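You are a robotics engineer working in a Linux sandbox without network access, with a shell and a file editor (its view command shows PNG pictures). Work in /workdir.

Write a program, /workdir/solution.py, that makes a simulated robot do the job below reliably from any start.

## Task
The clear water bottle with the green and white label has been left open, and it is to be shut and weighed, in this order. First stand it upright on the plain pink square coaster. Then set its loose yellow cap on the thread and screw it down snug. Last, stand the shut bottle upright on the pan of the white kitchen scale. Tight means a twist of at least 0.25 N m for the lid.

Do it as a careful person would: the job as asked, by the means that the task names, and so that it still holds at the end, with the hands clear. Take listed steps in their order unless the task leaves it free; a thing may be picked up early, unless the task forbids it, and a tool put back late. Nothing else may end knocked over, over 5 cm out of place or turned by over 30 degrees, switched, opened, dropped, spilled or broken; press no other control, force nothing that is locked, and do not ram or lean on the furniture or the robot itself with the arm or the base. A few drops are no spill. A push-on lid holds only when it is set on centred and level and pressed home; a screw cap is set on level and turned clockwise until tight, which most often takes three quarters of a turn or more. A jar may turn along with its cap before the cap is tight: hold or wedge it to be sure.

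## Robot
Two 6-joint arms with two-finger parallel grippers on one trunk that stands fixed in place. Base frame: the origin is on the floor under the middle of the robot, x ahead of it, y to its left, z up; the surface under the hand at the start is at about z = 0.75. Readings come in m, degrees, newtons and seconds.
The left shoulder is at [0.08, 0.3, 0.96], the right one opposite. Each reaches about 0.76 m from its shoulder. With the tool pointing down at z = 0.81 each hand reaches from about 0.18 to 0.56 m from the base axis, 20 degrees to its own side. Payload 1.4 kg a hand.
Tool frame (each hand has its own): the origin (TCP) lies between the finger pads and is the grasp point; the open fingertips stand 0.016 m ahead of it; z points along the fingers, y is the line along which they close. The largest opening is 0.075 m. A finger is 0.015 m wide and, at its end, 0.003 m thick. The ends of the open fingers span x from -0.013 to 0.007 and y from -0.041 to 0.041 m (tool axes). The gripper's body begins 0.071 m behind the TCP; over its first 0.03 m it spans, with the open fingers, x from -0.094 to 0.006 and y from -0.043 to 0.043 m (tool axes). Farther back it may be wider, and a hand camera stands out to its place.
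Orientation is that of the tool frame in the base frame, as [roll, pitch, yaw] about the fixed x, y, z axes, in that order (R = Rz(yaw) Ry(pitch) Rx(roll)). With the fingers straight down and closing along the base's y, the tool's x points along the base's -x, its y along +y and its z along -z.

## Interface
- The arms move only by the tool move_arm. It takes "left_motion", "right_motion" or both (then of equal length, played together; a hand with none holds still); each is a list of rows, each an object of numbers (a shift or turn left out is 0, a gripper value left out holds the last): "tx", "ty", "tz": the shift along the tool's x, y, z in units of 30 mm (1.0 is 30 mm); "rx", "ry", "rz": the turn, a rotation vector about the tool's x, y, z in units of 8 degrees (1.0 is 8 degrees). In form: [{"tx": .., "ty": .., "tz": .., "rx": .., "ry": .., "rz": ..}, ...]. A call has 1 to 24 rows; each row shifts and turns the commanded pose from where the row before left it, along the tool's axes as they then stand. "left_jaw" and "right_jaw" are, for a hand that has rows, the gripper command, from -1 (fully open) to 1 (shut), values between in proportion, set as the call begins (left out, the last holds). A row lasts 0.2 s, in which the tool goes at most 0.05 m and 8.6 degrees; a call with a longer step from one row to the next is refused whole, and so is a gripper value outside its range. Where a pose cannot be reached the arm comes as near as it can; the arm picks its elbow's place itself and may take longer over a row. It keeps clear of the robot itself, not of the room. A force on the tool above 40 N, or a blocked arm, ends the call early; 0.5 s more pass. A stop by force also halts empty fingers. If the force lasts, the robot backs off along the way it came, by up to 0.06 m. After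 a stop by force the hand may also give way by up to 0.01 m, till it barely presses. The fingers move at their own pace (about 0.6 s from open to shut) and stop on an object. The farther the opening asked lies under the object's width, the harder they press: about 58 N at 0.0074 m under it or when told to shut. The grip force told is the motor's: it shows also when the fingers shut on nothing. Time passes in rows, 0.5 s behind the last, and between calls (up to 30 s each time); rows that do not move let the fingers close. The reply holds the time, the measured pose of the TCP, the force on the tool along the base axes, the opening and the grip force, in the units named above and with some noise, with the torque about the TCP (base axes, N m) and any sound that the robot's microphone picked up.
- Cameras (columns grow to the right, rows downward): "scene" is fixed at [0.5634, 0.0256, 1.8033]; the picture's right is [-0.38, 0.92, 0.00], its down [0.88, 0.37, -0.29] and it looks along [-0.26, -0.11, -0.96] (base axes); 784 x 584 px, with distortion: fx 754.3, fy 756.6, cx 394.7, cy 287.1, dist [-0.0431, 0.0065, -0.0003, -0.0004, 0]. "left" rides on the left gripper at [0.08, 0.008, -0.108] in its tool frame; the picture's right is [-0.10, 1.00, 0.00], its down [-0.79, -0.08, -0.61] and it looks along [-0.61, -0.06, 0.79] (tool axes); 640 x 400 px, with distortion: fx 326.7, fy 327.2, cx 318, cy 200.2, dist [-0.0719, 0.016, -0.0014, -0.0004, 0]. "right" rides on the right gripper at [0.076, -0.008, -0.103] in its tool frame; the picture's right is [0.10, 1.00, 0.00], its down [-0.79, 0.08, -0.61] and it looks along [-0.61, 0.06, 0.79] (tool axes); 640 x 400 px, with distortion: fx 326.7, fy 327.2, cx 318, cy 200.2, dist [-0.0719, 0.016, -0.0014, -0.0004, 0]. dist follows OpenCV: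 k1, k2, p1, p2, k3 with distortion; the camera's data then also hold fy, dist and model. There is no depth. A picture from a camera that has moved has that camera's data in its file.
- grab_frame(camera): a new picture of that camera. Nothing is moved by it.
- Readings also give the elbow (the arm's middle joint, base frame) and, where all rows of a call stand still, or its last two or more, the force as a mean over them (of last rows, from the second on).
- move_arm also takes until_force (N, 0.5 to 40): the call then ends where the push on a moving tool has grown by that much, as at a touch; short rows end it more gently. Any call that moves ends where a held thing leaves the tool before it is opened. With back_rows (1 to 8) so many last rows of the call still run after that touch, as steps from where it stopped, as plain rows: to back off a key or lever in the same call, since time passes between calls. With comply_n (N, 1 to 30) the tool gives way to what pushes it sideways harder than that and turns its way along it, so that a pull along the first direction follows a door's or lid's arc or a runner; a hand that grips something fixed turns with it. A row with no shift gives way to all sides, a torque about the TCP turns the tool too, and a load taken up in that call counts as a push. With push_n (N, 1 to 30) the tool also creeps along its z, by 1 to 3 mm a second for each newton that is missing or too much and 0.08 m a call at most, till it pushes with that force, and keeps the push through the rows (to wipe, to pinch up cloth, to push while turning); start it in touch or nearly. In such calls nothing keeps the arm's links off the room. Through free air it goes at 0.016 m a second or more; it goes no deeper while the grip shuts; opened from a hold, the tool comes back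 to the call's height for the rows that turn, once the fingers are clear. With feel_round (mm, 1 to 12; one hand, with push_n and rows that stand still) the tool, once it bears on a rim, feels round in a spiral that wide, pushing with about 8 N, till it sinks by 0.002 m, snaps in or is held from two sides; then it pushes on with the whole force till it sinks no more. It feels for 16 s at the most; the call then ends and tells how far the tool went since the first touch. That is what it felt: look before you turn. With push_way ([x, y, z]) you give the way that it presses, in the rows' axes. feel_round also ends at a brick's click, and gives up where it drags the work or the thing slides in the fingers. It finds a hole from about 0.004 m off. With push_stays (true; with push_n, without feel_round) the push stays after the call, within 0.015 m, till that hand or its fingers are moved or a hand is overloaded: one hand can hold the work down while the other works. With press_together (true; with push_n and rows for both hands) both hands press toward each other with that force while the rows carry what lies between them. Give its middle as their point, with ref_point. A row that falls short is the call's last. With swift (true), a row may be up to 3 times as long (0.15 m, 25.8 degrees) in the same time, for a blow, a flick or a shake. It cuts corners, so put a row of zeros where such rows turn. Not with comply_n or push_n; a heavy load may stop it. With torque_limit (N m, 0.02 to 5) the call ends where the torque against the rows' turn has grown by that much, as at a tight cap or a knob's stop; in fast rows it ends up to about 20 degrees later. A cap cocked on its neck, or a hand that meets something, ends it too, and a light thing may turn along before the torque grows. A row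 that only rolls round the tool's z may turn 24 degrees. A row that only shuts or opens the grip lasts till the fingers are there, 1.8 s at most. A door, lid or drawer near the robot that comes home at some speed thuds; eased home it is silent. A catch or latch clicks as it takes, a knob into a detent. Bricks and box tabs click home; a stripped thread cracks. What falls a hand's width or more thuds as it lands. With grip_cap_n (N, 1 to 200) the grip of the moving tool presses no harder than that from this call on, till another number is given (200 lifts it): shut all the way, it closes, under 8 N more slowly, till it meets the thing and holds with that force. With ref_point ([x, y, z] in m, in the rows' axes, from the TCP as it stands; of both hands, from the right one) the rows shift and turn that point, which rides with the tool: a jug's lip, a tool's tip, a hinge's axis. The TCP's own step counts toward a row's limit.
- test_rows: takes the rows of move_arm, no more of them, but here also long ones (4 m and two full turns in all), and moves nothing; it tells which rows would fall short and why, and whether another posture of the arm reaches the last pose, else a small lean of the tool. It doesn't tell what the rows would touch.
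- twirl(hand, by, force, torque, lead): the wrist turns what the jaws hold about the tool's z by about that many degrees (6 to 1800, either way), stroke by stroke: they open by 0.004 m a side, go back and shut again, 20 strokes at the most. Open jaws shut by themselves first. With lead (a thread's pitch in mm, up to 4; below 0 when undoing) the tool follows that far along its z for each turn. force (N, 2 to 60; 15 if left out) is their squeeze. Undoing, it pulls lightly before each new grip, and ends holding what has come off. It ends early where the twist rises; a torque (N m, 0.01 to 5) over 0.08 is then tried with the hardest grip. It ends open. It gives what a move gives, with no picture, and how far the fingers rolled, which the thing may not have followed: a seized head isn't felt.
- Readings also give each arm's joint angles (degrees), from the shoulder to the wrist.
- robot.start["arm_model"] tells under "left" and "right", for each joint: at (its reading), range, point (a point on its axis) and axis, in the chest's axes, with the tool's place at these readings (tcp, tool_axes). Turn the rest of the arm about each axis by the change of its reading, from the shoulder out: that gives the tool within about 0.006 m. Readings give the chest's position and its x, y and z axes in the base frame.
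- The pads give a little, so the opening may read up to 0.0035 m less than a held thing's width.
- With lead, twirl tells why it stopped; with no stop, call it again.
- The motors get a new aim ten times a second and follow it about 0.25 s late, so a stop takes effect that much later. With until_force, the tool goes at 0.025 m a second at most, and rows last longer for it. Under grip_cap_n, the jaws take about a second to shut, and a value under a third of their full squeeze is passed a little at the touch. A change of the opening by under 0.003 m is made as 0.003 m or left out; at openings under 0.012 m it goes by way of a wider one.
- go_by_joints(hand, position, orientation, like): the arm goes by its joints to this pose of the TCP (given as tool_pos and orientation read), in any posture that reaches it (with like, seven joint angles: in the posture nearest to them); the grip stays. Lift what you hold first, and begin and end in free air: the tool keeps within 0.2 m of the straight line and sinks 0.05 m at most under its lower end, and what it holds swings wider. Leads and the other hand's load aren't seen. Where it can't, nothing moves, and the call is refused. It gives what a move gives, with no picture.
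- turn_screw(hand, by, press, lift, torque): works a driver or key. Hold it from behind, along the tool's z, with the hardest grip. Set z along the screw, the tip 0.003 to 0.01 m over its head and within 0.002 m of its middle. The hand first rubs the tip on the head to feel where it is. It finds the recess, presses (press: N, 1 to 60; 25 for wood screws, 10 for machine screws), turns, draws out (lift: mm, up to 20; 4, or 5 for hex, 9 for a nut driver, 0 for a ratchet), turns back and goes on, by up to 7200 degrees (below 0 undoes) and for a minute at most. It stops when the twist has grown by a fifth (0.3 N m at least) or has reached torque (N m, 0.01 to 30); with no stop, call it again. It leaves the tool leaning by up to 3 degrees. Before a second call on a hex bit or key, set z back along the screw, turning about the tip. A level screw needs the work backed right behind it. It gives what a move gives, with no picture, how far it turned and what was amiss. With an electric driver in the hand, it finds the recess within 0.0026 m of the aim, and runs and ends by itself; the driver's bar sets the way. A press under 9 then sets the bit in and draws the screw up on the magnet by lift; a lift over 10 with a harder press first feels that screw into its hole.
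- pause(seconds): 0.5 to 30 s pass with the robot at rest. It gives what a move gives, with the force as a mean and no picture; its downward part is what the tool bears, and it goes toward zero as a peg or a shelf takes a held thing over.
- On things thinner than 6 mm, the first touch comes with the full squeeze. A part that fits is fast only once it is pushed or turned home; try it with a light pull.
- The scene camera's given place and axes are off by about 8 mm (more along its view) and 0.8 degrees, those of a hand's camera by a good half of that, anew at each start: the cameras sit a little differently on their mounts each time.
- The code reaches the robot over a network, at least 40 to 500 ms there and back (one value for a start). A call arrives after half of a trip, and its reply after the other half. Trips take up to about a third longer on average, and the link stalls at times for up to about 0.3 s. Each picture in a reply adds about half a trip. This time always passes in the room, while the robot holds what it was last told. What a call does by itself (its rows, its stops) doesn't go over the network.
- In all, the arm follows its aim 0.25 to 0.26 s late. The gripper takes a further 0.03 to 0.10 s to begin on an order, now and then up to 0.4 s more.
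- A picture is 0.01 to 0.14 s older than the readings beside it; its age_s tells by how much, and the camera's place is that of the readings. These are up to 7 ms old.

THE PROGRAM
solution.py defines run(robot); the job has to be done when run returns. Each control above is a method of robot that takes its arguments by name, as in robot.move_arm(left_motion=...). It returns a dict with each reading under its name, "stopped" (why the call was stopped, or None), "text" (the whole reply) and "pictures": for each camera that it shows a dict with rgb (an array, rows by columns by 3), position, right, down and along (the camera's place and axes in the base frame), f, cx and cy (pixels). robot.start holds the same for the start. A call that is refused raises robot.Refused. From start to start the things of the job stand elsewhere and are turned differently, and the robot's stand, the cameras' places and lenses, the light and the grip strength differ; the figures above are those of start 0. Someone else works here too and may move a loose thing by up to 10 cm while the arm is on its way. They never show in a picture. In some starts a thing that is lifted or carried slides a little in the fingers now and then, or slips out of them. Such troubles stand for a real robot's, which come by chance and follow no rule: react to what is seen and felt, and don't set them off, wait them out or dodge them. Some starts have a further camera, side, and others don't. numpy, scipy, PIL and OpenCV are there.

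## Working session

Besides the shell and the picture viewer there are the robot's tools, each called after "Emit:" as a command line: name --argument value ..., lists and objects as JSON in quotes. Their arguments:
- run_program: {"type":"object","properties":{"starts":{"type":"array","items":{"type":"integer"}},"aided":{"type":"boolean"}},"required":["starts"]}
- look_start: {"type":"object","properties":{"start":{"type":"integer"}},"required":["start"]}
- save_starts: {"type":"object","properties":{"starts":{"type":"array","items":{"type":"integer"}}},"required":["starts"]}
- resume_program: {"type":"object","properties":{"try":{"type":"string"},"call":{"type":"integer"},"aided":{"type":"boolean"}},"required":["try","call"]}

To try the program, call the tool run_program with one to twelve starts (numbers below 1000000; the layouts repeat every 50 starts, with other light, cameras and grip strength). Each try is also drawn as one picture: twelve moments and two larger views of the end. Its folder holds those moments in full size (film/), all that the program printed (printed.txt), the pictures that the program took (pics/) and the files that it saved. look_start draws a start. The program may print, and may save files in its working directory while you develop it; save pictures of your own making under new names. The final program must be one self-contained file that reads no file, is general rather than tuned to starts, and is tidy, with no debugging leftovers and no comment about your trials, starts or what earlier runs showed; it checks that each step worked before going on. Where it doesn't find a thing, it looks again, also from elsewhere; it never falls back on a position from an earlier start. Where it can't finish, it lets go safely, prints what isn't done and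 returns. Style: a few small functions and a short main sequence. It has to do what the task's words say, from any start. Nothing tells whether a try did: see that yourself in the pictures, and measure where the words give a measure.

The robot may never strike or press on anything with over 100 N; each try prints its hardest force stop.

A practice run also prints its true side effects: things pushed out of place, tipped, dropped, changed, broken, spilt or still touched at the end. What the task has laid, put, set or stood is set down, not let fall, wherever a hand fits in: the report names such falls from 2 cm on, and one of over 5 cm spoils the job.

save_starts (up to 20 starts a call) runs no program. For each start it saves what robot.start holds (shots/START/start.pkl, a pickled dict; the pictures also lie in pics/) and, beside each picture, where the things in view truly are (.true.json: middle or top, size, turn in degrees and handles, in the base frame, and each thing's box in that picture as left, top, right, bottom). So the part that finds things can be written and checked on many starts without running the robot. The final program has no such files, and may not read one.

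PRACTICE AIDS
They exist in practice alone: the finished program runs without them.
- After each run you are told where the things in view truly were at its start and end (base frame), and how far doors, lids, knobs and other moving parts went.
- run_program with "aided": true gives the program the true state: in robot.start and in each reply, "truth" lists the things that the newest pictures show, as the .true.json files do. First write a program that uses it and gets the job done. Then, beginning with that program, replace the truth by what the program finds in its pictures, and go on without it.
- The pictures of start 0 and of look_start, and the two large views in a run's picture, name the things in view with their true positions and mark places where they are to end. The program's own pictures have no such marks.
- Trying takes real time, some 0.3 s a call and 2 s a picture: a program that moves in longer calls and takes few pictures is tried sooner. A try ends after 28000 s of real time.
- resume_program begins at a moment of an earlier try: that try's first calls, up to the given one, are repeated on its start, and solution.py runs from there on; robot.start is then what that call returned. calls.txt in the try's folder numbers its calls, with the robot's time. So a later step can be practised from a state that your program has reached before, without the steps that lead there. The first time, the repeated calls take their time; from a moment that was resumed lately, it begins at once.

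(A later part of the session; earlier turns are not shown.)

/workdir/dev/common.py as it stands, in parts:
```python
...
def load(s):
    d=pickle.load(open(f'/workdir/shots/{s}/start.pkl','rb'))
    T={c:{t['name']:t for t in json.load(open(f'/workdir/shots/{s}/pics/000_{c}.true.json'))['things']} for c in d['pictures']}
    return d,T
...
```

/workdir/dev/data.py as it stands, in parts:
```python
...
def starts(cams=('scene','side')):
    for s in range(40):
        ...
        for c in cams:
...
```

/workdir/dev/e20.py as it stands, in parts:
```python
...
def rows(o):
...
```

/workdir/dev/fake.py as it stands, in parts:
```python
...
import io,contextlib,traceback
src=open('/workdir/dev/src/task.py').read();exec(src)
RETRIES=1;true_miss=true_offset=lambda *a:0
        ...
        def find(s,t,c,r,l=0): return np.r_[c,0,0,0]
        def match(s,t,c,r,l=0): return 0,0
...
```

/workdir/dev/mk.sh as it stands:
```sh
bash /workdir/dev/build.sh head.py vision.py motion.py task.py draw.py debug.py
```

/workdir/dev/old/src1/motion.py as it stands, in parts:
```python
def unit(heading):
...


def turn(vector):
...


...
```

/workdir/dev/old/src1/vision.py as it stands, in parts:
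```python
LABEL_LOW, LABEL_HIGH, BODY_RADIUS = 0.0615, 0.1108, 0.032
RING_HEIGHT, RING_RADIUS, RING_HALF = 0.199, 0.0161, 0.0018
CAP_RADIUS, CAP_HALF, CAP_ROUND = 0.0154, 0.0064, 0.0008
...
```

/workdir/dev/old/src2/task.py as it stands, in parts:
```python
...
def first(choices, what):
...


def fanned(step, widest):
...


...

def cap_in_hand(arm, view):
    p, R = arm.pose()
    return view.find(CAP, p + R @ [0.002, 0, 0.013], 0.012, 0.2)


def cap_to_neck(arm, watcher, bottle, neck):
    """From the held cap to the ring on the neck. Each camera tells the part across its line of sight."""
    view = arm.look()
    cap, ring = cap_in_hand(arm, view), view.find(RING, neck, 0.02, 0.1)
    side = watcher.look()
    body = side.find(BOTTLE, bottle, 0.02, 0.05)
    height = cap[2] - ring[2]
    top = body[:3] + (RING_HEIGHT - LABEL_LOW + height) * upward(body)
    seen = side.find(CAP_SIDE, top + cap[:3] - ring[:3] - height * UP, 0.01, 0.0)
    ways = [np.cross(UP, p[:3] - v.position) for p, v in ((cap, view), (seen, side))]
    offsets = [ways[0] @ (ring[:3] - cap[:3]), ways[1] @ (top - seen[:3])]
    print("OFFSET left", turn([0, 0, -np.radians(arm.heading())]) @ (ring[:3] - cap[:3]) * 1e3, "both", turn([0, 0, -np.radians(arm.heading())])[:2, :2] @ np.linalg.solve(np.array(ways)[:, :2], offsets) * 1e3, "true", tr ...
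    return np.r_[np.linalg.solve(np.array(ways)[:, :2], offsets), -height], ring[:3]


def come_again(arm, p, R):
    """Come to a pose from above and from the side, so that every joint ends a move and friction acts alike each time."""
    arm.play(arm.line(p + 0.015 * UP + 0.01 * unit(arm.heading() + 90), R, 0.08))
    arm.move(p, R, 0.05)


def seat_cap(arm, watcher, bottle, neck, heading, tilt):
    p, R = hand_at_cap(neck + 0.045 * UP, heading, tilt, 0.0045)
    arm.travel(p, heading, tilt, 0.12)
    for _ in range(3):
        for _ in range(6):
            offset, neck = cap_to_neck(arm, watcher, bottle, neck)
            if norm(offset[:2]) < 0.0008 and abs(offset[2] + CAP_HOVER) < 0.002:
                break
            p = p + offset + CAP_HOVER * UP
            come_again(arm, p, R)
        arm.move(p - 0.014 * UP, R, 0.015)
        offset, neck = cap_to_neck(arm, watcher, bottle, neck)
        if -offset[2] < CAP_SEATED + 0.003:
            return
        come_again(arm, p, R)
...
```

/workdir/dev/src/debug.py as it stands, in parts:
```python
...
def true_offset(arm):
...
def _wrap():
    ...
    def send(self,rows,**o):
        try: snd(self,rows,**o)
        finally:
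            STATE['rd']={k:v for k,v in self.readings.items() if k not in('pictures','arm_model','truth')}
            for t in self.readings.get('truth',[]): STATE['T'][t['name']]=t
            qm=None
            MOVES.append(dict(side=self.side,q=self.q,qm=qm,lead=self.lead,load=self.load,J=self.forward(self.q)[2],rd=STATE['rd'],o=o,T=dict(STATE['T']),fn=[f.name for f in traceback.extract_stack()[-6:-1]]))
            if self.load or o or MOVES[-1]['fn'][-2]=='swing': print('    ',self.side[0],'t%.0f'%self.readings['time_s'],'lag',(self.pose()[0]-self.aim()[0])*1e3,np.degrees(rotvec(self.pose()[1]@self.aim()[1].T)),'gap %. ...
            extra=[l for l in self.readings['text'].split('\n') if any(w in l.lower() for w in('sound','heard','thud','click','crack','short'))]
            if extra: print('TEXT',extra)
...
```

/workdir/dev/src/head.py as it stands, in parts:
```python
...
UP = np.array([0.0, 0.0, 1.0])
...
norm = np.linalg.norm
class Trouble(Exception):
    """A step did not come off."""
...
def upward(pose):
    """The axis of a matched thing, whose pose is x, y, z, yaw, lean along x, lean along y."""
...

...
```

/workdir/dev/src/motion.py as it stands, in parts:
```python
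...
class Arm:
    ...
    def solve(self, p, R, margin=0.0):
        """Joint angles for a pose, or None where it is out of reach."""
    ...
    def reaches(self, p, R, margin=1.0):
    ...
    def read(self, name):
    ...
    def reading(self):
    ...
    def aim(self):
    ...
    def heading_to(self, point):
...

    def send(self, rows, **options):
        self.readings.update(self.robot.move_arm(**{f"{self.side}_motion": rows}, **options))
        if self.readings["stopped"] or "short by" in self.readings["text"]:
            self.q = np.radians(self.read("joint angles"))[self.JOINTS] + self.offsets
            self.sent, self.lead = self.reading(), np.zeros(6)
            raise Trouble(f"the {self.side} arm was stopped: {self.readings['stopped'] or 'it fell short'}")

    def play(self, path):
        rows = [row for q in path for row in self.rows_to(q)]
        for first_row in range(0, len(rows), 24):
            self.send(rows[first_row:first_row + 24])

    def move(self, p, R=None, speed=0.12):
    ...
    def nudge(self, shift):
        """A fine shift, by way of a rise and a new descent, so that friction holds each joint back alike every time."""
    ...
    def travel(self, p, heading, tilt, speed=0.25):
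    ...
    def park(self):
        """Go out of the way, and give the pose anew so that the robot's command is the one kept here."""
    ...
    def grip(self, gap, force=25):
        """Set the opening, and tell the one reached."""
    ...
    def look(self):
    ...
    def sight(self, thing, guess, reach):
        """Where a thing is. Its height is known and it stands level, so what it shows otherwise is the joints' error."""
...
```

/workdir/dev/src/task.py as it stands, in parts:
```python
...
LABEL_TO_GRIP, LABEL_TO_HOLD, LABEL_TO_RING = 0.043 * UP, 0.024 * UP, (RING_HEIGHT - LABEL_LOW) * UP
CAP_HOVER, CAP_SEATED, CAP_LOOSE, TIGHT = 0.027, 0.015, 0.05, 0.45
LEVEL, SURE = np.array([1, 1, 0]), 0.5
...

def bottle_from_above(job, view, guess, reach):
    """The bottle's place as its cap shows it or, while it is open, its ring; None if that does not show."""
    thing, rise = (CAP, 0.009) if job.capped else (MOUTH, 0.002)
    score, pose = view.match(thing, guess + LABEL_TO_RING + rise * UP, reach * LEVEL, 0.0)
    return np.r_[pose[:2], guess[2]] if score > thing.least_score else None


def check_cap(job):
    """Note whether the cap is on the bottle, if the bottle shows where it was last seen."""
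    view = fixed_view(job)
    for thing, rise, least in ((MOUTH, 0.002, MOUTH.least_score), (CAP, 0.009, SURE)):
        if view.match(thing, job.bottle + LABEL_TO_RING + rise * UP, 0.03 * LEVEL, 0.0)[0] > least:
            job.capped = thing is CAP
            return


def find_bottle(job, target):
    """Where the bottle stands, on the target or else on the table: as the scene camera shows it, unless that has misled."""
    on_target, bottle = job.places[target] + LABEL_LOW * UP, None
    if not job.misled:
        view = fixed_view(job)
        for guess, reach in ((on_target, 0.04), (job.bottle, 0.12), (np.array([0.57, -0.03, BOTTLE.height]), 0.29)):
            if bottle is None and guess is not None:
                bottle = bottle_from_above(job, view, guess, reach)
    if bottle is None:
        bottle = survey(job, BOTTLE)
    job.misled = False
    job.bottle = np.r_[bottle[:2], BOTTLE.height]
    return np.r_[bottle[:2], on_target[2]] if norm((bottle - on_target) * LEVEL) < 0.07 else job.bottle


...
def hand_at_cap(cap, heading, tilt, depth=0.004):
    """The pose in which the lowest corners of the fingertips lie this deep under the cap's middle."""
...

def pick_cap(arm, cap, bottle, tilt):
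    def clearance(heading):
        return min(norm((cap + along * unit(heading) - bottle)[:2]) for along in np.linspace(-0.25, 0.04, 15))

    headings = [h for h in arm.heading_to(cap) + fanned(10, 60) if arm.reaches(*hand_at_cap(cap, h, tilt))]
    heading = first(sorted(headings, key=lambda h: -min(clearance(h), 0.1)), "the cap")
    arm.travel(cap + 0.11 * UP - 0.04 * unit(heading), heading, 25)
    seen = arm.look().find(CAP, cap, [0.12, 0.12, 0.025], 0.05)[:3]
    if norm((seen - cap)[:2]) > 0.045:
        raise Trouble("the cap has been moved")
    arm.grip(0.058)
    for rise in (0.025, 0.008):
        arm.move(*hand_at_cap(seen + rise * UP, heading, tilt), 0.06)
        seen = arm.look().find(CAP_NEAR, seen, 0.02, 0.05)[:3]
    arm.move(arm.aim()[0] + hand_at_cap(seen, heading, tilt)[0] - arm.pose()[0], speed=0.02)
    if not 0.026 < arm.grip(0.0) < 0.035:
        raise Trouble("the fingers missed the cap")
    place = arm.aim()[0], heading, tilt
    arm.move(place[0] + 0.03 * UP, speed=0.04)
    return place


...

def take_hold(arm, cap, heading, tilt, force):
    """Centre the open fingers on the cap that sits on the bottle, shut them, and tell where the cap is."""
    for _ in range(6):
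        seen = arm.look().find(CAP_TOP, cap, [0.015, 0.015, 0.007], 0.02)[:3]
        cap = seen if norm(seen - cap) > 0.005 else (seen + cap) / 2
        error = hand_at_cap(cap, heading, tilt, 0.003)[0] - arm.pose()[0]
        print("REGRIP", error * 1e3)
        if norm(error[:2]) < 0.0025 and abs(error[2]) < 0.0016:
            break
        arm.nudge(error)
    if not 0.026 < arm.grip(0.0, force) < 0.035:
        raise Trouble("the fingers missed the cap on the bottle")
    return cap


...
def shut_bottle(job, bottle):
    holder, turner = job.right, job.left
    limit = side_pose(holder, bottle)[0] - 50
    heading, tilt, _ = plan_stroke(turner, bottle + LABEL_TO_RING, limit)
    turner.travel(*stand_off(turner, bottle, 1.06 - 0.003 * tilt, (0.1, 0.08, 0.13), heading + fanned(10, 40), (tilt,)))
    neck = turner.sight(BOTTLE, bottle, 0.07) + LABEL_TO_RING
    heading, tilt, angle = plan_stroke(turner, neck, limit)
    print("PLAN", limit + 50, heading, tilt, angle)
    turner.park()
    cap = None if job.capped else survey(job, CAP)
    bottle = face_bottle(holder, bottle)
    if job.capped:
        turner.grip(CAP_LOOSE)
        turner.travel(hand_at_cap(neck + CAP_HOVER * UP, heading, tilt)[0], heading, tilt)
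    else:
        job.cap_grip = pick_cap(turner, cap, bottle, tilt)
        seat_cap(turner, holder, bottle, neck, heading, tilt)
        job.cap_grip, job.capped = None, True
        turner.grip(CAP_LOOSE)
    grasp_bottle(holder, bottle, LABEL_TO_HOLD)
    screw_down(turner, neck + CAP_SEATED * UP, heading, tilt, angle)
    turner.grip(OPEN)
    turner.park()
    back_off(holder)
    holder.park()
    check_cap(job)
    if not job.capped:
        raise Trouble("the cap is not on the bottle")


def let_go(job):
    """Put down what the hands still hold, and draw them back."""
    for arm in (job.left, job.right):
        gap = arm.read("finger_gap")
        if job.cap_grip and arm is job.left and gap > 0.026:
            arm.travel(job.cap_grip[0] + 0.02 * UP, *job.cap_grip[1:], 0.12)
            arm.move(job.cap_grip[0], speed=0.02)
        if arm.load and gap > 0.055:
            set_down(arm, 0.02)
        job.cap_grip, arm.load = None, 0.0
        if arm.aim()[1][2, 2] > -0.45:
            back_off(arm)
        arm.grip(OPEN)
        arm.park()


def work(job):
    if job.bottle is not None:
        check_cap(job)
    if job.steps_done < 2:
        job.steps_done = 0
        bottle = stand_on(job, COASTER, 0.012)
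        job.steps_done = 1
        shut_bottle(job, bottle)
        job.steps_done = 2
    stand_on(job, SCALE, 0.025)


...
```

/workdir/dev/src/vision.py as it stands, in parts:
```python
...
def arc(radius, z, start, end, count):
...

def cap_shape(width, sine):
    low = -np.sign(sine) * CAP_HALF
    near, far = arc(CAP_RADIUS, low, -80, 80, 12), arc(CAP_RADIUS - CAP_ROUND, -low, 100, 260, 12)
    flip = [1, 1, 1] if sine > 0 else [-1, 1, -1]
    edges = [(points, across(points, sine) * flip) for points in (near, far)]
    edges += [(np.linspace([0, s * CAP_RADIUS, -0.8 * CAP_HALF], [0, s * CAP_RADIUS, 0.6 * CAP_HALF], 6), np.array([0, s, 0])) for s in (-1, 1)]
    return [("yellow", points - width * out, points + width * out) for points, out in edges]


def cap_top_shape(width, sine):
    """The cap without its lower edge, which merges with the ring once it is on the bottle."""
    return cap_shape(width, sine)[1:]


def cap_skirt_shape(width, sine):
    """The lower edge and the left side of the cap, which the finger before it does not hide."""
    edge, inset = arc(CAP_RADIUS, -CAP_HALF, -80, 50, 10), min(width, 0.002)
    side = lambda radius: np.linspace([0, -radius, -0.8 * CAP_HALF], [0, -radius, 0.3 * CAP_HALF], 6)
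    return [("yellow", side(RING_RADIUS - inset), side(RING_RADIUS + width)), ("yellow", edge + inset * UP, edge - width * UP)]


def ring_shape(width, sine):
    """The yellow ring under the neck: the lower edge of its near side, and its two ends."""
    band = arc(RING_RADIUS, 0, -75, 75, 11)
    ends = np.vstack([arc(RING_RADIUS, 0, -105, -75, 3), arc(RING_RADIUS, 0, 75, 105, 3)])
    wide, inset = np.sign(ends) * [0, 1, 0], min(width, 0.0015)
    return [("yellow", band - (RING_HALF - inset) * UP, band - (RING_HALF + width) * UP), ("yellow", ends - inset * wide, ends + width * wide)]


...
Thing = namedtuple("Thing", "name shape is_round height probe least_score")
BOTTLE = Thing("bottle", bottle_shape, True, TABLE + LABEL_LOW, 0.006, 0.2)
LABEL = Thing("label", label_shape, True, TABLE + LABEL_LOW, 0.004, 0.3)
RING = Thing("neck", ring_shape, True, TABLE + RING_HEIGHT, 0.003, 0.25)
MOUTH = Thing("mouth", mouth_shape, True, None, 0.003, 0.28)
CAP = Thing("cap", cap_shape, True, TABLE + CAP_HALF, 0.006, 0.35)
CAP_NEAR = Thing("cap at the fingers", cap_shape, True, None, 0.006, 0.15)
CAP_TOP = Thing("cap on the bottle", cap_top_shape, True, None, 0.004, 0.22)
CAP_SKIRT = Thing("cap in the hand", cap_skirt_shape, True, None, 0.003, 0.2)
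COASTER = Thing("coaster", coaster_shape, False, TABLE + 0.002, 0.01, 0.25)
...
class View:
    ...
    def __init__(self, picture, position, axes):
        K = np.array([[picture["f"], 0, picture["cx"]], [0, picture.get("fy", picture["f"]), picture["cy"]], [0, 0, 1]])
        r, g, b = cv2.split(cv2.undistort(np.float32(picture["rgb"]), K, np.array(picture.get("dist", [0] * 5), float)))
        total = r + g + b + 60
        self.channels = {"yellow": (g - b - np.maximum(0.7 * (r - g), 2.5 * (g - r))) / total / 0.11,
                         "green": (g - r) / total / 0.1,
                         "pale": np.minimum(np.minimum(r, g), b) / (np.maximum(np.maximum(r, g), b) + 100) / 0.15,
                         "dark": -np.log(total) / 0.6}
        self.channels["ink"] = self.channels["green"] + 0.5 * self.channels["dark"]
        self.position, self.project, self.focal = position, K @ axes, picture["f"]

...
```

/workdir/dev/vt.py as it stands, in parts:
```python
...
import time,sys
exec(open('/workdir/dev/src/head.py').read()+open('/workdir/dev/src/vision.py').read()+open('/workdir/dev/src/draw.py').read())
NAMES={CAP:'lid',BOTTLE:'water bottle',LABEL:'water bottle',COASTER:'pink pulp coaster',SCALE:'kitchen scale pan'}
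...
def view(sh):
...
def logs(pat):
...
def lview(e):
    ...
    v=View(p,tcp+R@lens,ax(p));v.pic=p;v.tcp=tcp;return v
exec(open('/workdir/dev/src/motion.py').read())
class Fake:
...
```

```bash
cd /workdir/dev; cat > /tmp/a.py <<'E'
import sys;sys.path.insert(0,'/workdir/dev')
from vt import *
from multiprocessing import Pool
import collections
cv2.setNumThreads(1)
np.set_printoptions(precision=2,suppress=True,linewidth=200)
def rgb(v):
    p=v.pic;K=np.array([[p['f'],0,p['cx']],[0,p['fy'],p['cy']],[0,0,1]]);return cv2.split(cv2.undistort(np.float32(p['rgb']),K,np.array(p['dist'],float)))
sat=lambda r,g,b:(np.minimum(g,r)-b)/(g+b+20)/.2
SH=list(starts(('scene',)))
def f(i):
    sh=SH[i];out=[]
    for var in range(2):
        row=[]
        for th,c,z,mid,reach in((CAP,sh['T']['lid']['centre'],CAP.height,(.5,0),(.3,.48,0)),(MOUTH,sh['T']['water bottle']['centre'],.951,(.57,-.03),(.29,.29,0))):
            v=view(sh)
            if var: v.channels['yellow']=sat(*rgb(v))
            s,p=v.match(th,np.r_[c[:2],z],[.035,.035,0],0)
            q=v.project@(p[:3]-v.position);q=(q[:2]/q[2]).round().astype(int)
            ch=v.channels['yellow'];v=view(sh);ch=ch.copy();cv2.circle(ch,tuple(map(int,q)),26,float('nan'),-1);v.channels['yellow']=ch
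            row+=[s,v.match(th,np.r_[mid,z],reach,0)[0],norm((p[:2]-c[:2]))]
        out.append(row)
    return out
if __name__=='__main__':
    R=np.array(Pool(2).map(f,range(len(SH))))
    for j in range(2):
        for n,k in(('cap',0),('mouth',3)): print(j,n,'true',np.sort(R[:,j,k])[[0,1,2,20]],'false',np.sort(R[:,j,k+1])[[20,-3,-2,-1]],'margin',np.sort(R[:,j,k]-R[:,j,k+1])[:4])
E
OMP_NUM_THREADS=1 python3 /tmp/a.py 2>&1 | tail; python3 pick.py 026s9:109,108,107
```

```text
0 cap true [0.17 0.33 0.56 0.66] false [0.25 0.48 0.48 0.5 ] margin [-0.14  0.09  0.15  0.15]
0 mouth true [0.37 0.37 0.38 0.43] false [0.21 0.33 0.33 0.33] margin [0.06 0.07 0.07 0.07]
1 cap true [0.3  0.3  0.33 0.64] false [0.36 0.47 0.47 0.49] margin [-0.09 -0.06 -0.02 -0.  ]
1 mouth true [0.23 0.31 0.33 0.42] false [0.22 0.36 0.37 0.38] margin [-0.05  0.01  0.01  0.02]
```

View /tmp/m.png

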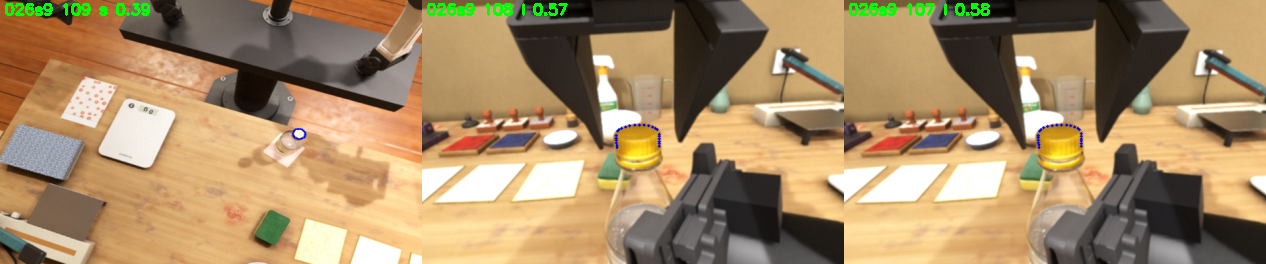

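```bash
cd /workdir/dev; python3 - <<'E'
def sub(s,a,b):
    assert s.count(a)==1,(s.count(a),a)
    return s.replace(a,b)
s=open('src/vision.py').read()
s=sub(s,'''def cap_shape(width, sine):''','''def cap_shape(width, sine, channel="yellow"):''')
s=sub(s,'''    return [("yellow", points - width * out, points + width * out) for points, out in edges]
''','''    return [(channel, points - width * out, points + width * out) for points, out in edges]


def shaded_cap_shape(width, sine):
    """In the hand's shadow the cap turns brown, but it still lacks blue."""
    return cap_shape(width, sine, "amber")
''')
s=sub(s,'''    return cap_shape(width, sine)[1:]''','''    return shaded_cap_shape(width, sine)[1:]''')
a=s.index('def cap_skirt_shape');b=s.index('def ring_shape')
s=s[:a]+'''def cap_skirt_shape(width, sine):
    """The lower edge of the cap and the foot of its sides, which the finger before it does not hide."""
    edge, inset = arc(CAP_RADIUS, -CAP_HALF, -80, 50, 10), min(width, 0.002)
    side = lambda radius, top: np.linspace([0, radius, -0.8 * CAP_HALF], [0, radius, top * CAP_HALF], 6)
    sides = [("amber", side(s * (RING_RADIUS - inset), top), side(s * (RING_RADIUS + width), top)) for s, top in ((-1, 0.3), (1, -0.2))]
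    return sides + [("yellow", edge + inset * UP, edge - width * UP)]


'''+s[b:]
s=sub(s,'''[("yellow", band - (RING_HALF - inset) * UP, band - (RING_HALF + width) * UP), ("yellow", ends''','''[("amber", band - (RING_HALF - inset) * UP, band - (RING_HALF + width) * UP), ("amber", ends''')
s=sub(s,'''"cap at the fingers", cap_shape, True, None, 0.006, 0.15)''','''"cap at the fingers", shaded_cap_shape, True, None, 0.006, 0.4)''')
s=sub(s,'''cap_top_shape, True, None, 0.004, 0.22)''','''cap_top_shape, True, None, 0.004, 0.45)''')
s=sub(s,'''cap_skirt_shape, True, None, 0.003, 0.2)''','''cap_skirt_shape, True, None, 0.003, 0.3)''')
s=sub(s,'''                         "green": (g''','''                         "amber": (np.minimum(g, r) - b) / (g + b + 20) / 0.2,
                         "green": (g''')
open('src/vision.py','w').write(s)
E
cat > /tmp/a.py <<'E'
import sys;sys.path.insert(0,'/workdir/dev')
from vt import *
from multiprocessing import Pool
import collections
cv2.setNumThreads(1)
np.set_printoptions(precision=2,suppress=True,linewidth=200)
E=[e for e in logs('02[2-6]') if e['thing']=='bottle' and e['fn'] in('shut_bottle','face_bottle','survey')]
def f(i):
    e=E[i];v=lview(e);s,p=v.match(BOTTLE,e['centre'],e['reach'],e['lean'])
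    c=v.match(CAP_TOP,p[:3]+(RING_HEIGHT-LABEL_LOW+.012)*upward(p),[.008,.008,.005],.03)[0] if e['fn']=='shut_bottle' else 0
    return s,c,norm(p[:3]-e['pose'][:3])
if __name__=='__main__':
    R=Pool(2).map(f,range(len(E)));S=collections.defaultdict(list)
    for e,r in zip(E,R):
        if e['fn']=='shut_bottle': S['top',e['T']['lid']['centre'][2]>.9].append(r[1])
        S[e['fn']].append(r[0])
        if r[2]>.012: print(e['run'],e['i'],e['fn'],'%.2f>%.2f'%(e['score'],r[0]),'%.0f'%(r[2]*1e3))
    for k,v in S.items(): v=np.sort(v);print(k,len(v),v[:7],v[-4:])
E
OMP_NUM_THREADS=1 python3 /tmp/a.py 2>&1 | tail -30
```

```text
022s13 119 face_bottle 0.17>0.13 106
022s22 6 face_bottle 0.41>0.44 16
022s6 6 face_bottle 0.15>0.14 232
022s6 11 face_bottle 0.15>0.14 236
022s6 16 face_bottle 0.14>0.14 231
025s32 24 shut_bottle 0.25>0.55 25
face_bottle 100 [0.13 0.14 0.14 0.14 0.33 0.33 0.34] [0.6  0.6  0.61 0.61]
('top', False) 22 [0.04 0.04 0.05 0.1  0.12 0.14 0.15] [0.36 0.37 0.37 0.37]
shut_bottle 27 [0.42 0.42 0.42 0.42 0.42 0.42 0.42] [0.55 0.55 0.55 0.56]
('top', True) 5 [0.7  0.7  0.7  0.71 0.74] [0.7  0.7  0.71 0.74]
```

```bash
cd /workdir/dev; python3 - <<'E'
import pickle,numpy as np
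np.set_printoptions(precision=1,suppress=True,linewidth=200)
D=pickle.load(open('/workdir/runs/026_start37/log.pkl','rb'));M=D['moves']
k=[i for i,m in enumerate(M) if 'short by' in m['rd']['text']]
for i in k:
    for m in M[i-3:i+2]: print(m['rd']['time_s'],m['fn'][-4:],m['rd']['left_tool_pos'],np.array(m['rd']['left_joint angles']),np.degrees(m['q']),m['rd']['left_finger_gap'],m['rd']['left_torque'][2])
    print(M[i]['rd']['text'][:400])
d=pickle.load(open('/workdir/shots/37/start.pkl','rb'));print(d['arm_model']['left']['range'])
E
```

```text
376.3 ['shut_bottle', 'screw_down', 'swing', 'play'] [0.3258, 0.2018, 0.9764] [ 23.4 -14.9   0.  120.5  46.  101.3  23.3] [ 23.2 -15.1 120.5  46.7 101.7  20.9] 0.0306 0.23
377.3 ['shut_bottle', 'screw_down', 'swing', 'play'] [0.3258, 0.2023, 0.9763] [ 21.7 -16.2   0.  121.8  44.   96.1  13.8] [ 21.2 -16.1 121.4  45.1  95.9  10.3] 0.0306 0.43
378.3 ['shut_bottle', 'screw_down', 'swing', 'play'] [0.3265, 0.203, 0.9763] [ 19.5 -16.2   0.  121.8  43.7  90.3   4.3] [ 19.2 -16.4 121.7  44.6  89.9  -0.2] 0.0306 0.51
379.8 ['run', 'work', 'shut_bottle', 'grip'] [0.3267, 0.2034, 0.9762] [ 19.6 -16.2   0.  121.8  43.7  90.6   4.6] [ 19.6 -16.1 121.8  44.4  91.4   3.1] 0.075 0.07
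380.8 ['run1', 'run', 'let_go', 'grip'] [0.3267, 0.2034, 0.9762] [ 19.6 -16.2   0.  121.8  43.7  90.6   4.6] [ 19.6 -16.1 121.8  44.4  91.4   3.1] 0.075 0.04
time_s: 379.8
left_tool_pos: [0.3267, 0.2034, 0.9762]
left_orientation: [-177.9, 30.7, 165.8]
left_wrist_force: [0.3, -0.8, 0.6]
left_mean force: [-0.55, -0.86, 0.08]
left_torque: [0.02, -0.02, 0.07]
left_finger_gap: 0.075
left_finger_force: 0.1
left_joint angles: [19.6, -16.2, 0.0, 121.8, 43.7, 90.6, 4.6]
left_elbow: [0.01, 0.3181, 1.2142]
left hand out of reach, approached as far as the arm can:
441.0 ['screw_down', 'take_hold', 'nudge', 'play'] [0.3261, 0.1986, 0.9766] [ 25.5 -13.3   0.  118.8  48.6 106.4  34.2] [ 25.6 -13.1 118.5  49.7 107.3  32.7] 0.05 0.04
444.4 ['shut_bottle', 'screw_down', 'take_hold', 'grip'] [0.3261, 0.1995, 0.9758] [ 25.3 -13.1   0.  118.8  48.6 106.1  33.8] [ 25.6 -13.1 118.5  49.7 107.3  32.7] 0.0305 0.05
445.5 ['shut_bottle', 'screw_down', 'swing', 'play'] [0.3259, 0.2007, 0.9764] [ 23.4 -14.9   0.  120.5  46.1 101.6  25.9] [ 23.9 -14.7 120.1  47.  102.1  21.8] 0.0306 0.59
446.9 ['run', 'work', 'shut_bottle', 'grip'] [0.3259, 0.2008, 0.9762] [ 23.5 -14.8   0.  120.5  46.2 101.9  26.4] [ 23.5 -14.6 120.6  46.9 102.7  24.9] 0.075 0.03
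447.9 ['run1', 'run', 'let_go', 'grip'] [0.3259, 0.2008, 0.9762] [ 23.5 -14.9   0.  120.5  46.2 101.9  26.4] [ 23.5 -14.6 120.6  46.9 102.7  24.9] 0.075 0.05
time_s: 446.9
left_tool_pos: [0.3259, 0.2008, 0.9762]
left_orientation: [-176.8, 30.3, -173.2]
left_wrist_force: [0.3, -0.8, 0.7]
left_mean force: [0.55, -0.87, 0.41]
left_torque: [0.02, 0.03, 0.03]
left_finger_gap: 0.075
left_finger_force: 0.0
left_joint angles: [23.5, -14.8, 0.0, 120.5, 46.2, 101.9, 26.4]
left_elbow: [0.0161, 0.3189, 1.2149]
left hand out of reach, approached as far as the arm c
[[-148.0, 173.0], [-88.0, 118.0], [0.0, 0.0], [2.0, 175.0], [-88.0, 88.0], [2.0, 178.0], [-118.0, 118.0]]
```

```bash
cd /workdir/dev; python3 - <<'E'
def sub(s,a,b):
    assert s.count(a)==1,(s.count(a),a)
    return s.replace(a,b)
s=open('src/vision.py').read()
s=sub(s,'''cap_top_shape, True, None, 0.004, 0.45)''','''cap_top_shape, True, None, 0.004, 0.48)''')
s=sub(s,'''TABLE + LABEL_LOW, 0.006, 0.2)''','''TABLE + LABEL_LOW, 0.006, 0.24)''')
s=sub(s,'''TABLE + RING_HEIGHT, 0.003, 0.25)''','''TABLE + RING_HEIGHT, 0.003, 0.28)''')
open('src/vision.py','w').write(s)

s=open('src/motion.py').read()
s=sub(s,'''            self.q = np.radians(self.read("joint angles"))[self.JOINTS] + self.offsets
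            self.sent, self.lead = self.reading(), np.zeros(6)
            raise Trouble(f"the {self.side} arm was stopped: {self.readings['stopped'] or 'it fell short'}")''','''            shortfall = norm(self.sent[0] - self.reading()[0])
            self.q = np.radians(self.read("joint angles"))[self.JOINTS] + self.offsets
            self.sent, self.lead = self.reading(), np.zeros(6)
            if self.readings["stopped"] or shortfall > 0.02 or more:
                raise Trouble(f"the {self.side} arm was stopped: {self.readings['stopped'] or 'it fell short'}")''')
s=sub(s,'def send(self, rows, **options):','def send(self, rows, more=False, **options):')
s=sub(s,'self.send(rows[first_row:first_row + 24])','self.send(rows[first_row:first_row + 24], more=first_row + 24 < len(rows))')
open('src/motion.py','w').write(s)
s=open('src/debug.py').read()
s=sub(s,"if self.load or o or","if self.load or 'grip_cap_n' in o or")
open('src/debug.py','w').write(s)

s=open('src/task.py').read()
a=s.index('def bottle_from_above');b=s.index('def find_bottle')
s=s[:a]+'''def bottle_from_above(job, view, guess, reach):
    """The bottle's place as its cap shows it or, while it is open, its ring; None if that does not show."""
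    for thing, rise in [(CAP, 0.009)] * job.capped + [(MOUTH, 0.002)]:
        score, pose = view.match(thing, guess + LABEL_TO_RING + rise * UP, reach * LEVEL, 0.0)
        if score > thing.least_score:
            return np.r_[pose[:2], guess[2]]
    return None


'''+s[b:]
a=s.index('def pick_cap');b=s.index('def take_hold')
s=s[:a]+'''def cap_in_hand(arm, view):
    p, R = arm.pose()
    return view.find(CAP_NEAR, p + R @ [0.002, 0, 0.013], 0.012, 0.05)[:3]


def pick_cap(job, arm, cap, bottle, tilt):
    """Take the cap with the fingers leaning as they will over the bottle, so that it stays level."""
    def clearance(heading):
        return min(norm((cap + along * unit(heading) - bottle)[:2]) for along in np.linspace(-0.25, 0.04, 15))

    headings = [h for h in arm.heading_to(cap) + fanned(10, 60) if arm.reaches(*hand_at_cap(cap, h, tilt))]
    heading = first(sorted(headings, key=lambda h: -min(clearance(h), 0.1)), "the cap")
    arm.travel(cap + 0.11 * UP - 0.04 * unit(heading), heading, 25)
    seen = arm.look().find(CAP, cap, [0.12, 0.12, 0.025], 0.05)[:3]
    if norm((seen - cap)[:2]) > 0.045:
        raise Trouble("the cap has been moved")
    arm.grip(0.058)
    for rise in (0.025, 0.008):
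        arm.move(*hand_at_cap(seen + rise * UP, heading, tilt), 0.06)
        seen = arm.look().find(CAP_NEAR, seen, 0.02, 0.05)[:3]
    arm.move(arm.aim()[0] + hand_at_cap(seen, heading, tilt)[0] - arm.pose()[0], speed=0.02)
    if not 0.026 < arm.grip(0.0) < 0.035:
        raise Trouble("the fingers missed the cap")
    job.cap_grip, job.capped = (arm.aim()[0], heading, tilt), True
    arm.move(arm.aim()[0] + 0.015 * UP, speed=0.03)
    slip = hand_at_cap(cap_in_hand(arm, arm.look()), heading, tilt)[0] - arm.pose()[0]
    print("NOTE slip", turn([0, 0, -np.radians(heading)]) @ slip * 1e3, arm.read("finger_gap") * 1e3)
    if norm(slip) > 0.007:
        raise Trouble("the cap sits badly in the fingers")


def cap_to_ring(arm, watcher, bottle, neck):
    """From the held cap to the ring on the neck. Each of the two cameras tells the part across its line of sight."""
    view, side = arm.look(), watcher.look()
    cap, ring = cap_in_hand(arm, view), view.find(RING, neck, [0.008, 0.008, 0.0025], 0.03)[:3]
    body = side.find(BOTTLE, bottle, 0.015, 0.06)
    skirt = body[:3] + (LABEL_TO_RING[2] + CAP_HOVER) * upward(body)
    for reach in (0.018, [0.002, 0.002, 0.007]):
        skirt = side.find(CAP_SKIRT, skirt, reach, 0.0)[:3]
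        over = body[:3] + (skirt - body[:3])[2] * upward(body)
        ways = np.cross(UP, [cap - view.position, skirt - side.position])
        level = np.linalg.solve(ways[:, :2], [ways[0] @ (ring - cap), ways[1] @ (over - skirt)])
        skirt[:2] = over[:2] - level
    offset = np.r_[level, (body[:3] + LABEL_TO_RING - skirt)[2]]
    M = turn([0, 0, -np.radians(arm.heading())])
    print("OFFSET left", M @ (ring - cap) * 1e3, "both", M @ offset * 1e3, "true", true_offset(arm))
    return offset


def seat_cap(arm, watcher, bottle, neck, heading, tilt):
    """Centre the cap over the neck and lower it. If it stays on the rim, try a little farther and a little nearer."""
    arm.travel(hand_at_cap(neck + (CAP_HOVER + 0.008) * UP, heading, tilt)[0], heading, tilt, 0.12)
    neck = arm.look().find(RING, neck, [0.015, 0.015, 0.008], 0.03)[:3]
    for farther in (0, 0.0017, -0.0017, 0, 0.003, -0.003):
        for attempt in range(10):
            error = cap_to_ring(arm, watcher, bottle, neck) + CAP_HOVER * UP + farther * unit(heading)
            if norm(error[:2]) < 0.001 + 0.0001 * attempt and abs(error[2]) < 0.004:
                break
            arm.nudge(error * (1 if norm(error) > 0.006 else 0.75))
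        drop = (CAP_HOVER - error[2] - CAP_SEATED + 0.002) * UP
        arm.move(arm.aim()[0] - drop, speed=0.012)
        offset = cap_to_ring(arm, watcher, bottle, neck)
        if norm(offset[:2]) < 0.003 and -offset[2] < CAP_SEATED + 0.003:
            return
        arm.nudge(drop)
    raise Trouble("the cap does not go onto the neck")


'''+s[b:]
s=sub(s,'''    turner.park()
    cap = None''','''    job.capped = job.capped and turner.look().match(CAP_TOP, neck + 0.012 * UP, [0.008, 0.008, 0.005], 0.03)[0] > SURE
    turner.park()
    cap = None''')
s=sub(s,'''job.cap_grip = pick_cap(turner, cap, bottle, tilt)''','''pick_cap(job, turner, cap, bottle, tilt)''')
s=sub(s,'''job.cap_grip, job.capped = None, True''','''job.cap_grip = None''')
s=sub(s,'''    check_cap(job)
    if not job.capped:
        raise Trouble("the cap is not on the bottle")
''','')
s=sub(s,'''    if job.bottle is not None:
        check_cap(job)
''','')
s=sub(s,'''            arm.move(job.cap_grip[0], speed=0.02)
''','''            arm.move(job.cap_grip[0], speed=0.02)
            job.capped = False
''')
s=sub(s,'''            arm.travel(job.cap_grip[0] + 0.02 * UP, *job.cap_grip[1:], 0.12)
''','''            if norm(arm.aim()[0] - job.cap_grip[0]) > 0.03:
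                arm.travel(job.cap_grip[0] + 0.02 * UP, *job.cap_grip[1:], 0.12)
''')
s=sub(s,'''        job.cap_grip, arm.load = None, 0.0
''','''        job.cap_grip, arm.load = None, 0.0
''')
s=s.replace("job.capped and turner.look().match(CAP_TOP, neck + 0.012 * UP, [0.008, 0.008, 0.005], 0.03)[0] > SURE","job.capped and bool(turner.look().match(CAP_TOP, neck + 0.012 * UP, [0.008, 0.008, 0.005], 0.03)[0] > SURE)")
open('src/task.py','w').write(s)
E
python3 fake.py 0.015; bash mk.sh
```

```text
jitter 0.015
```

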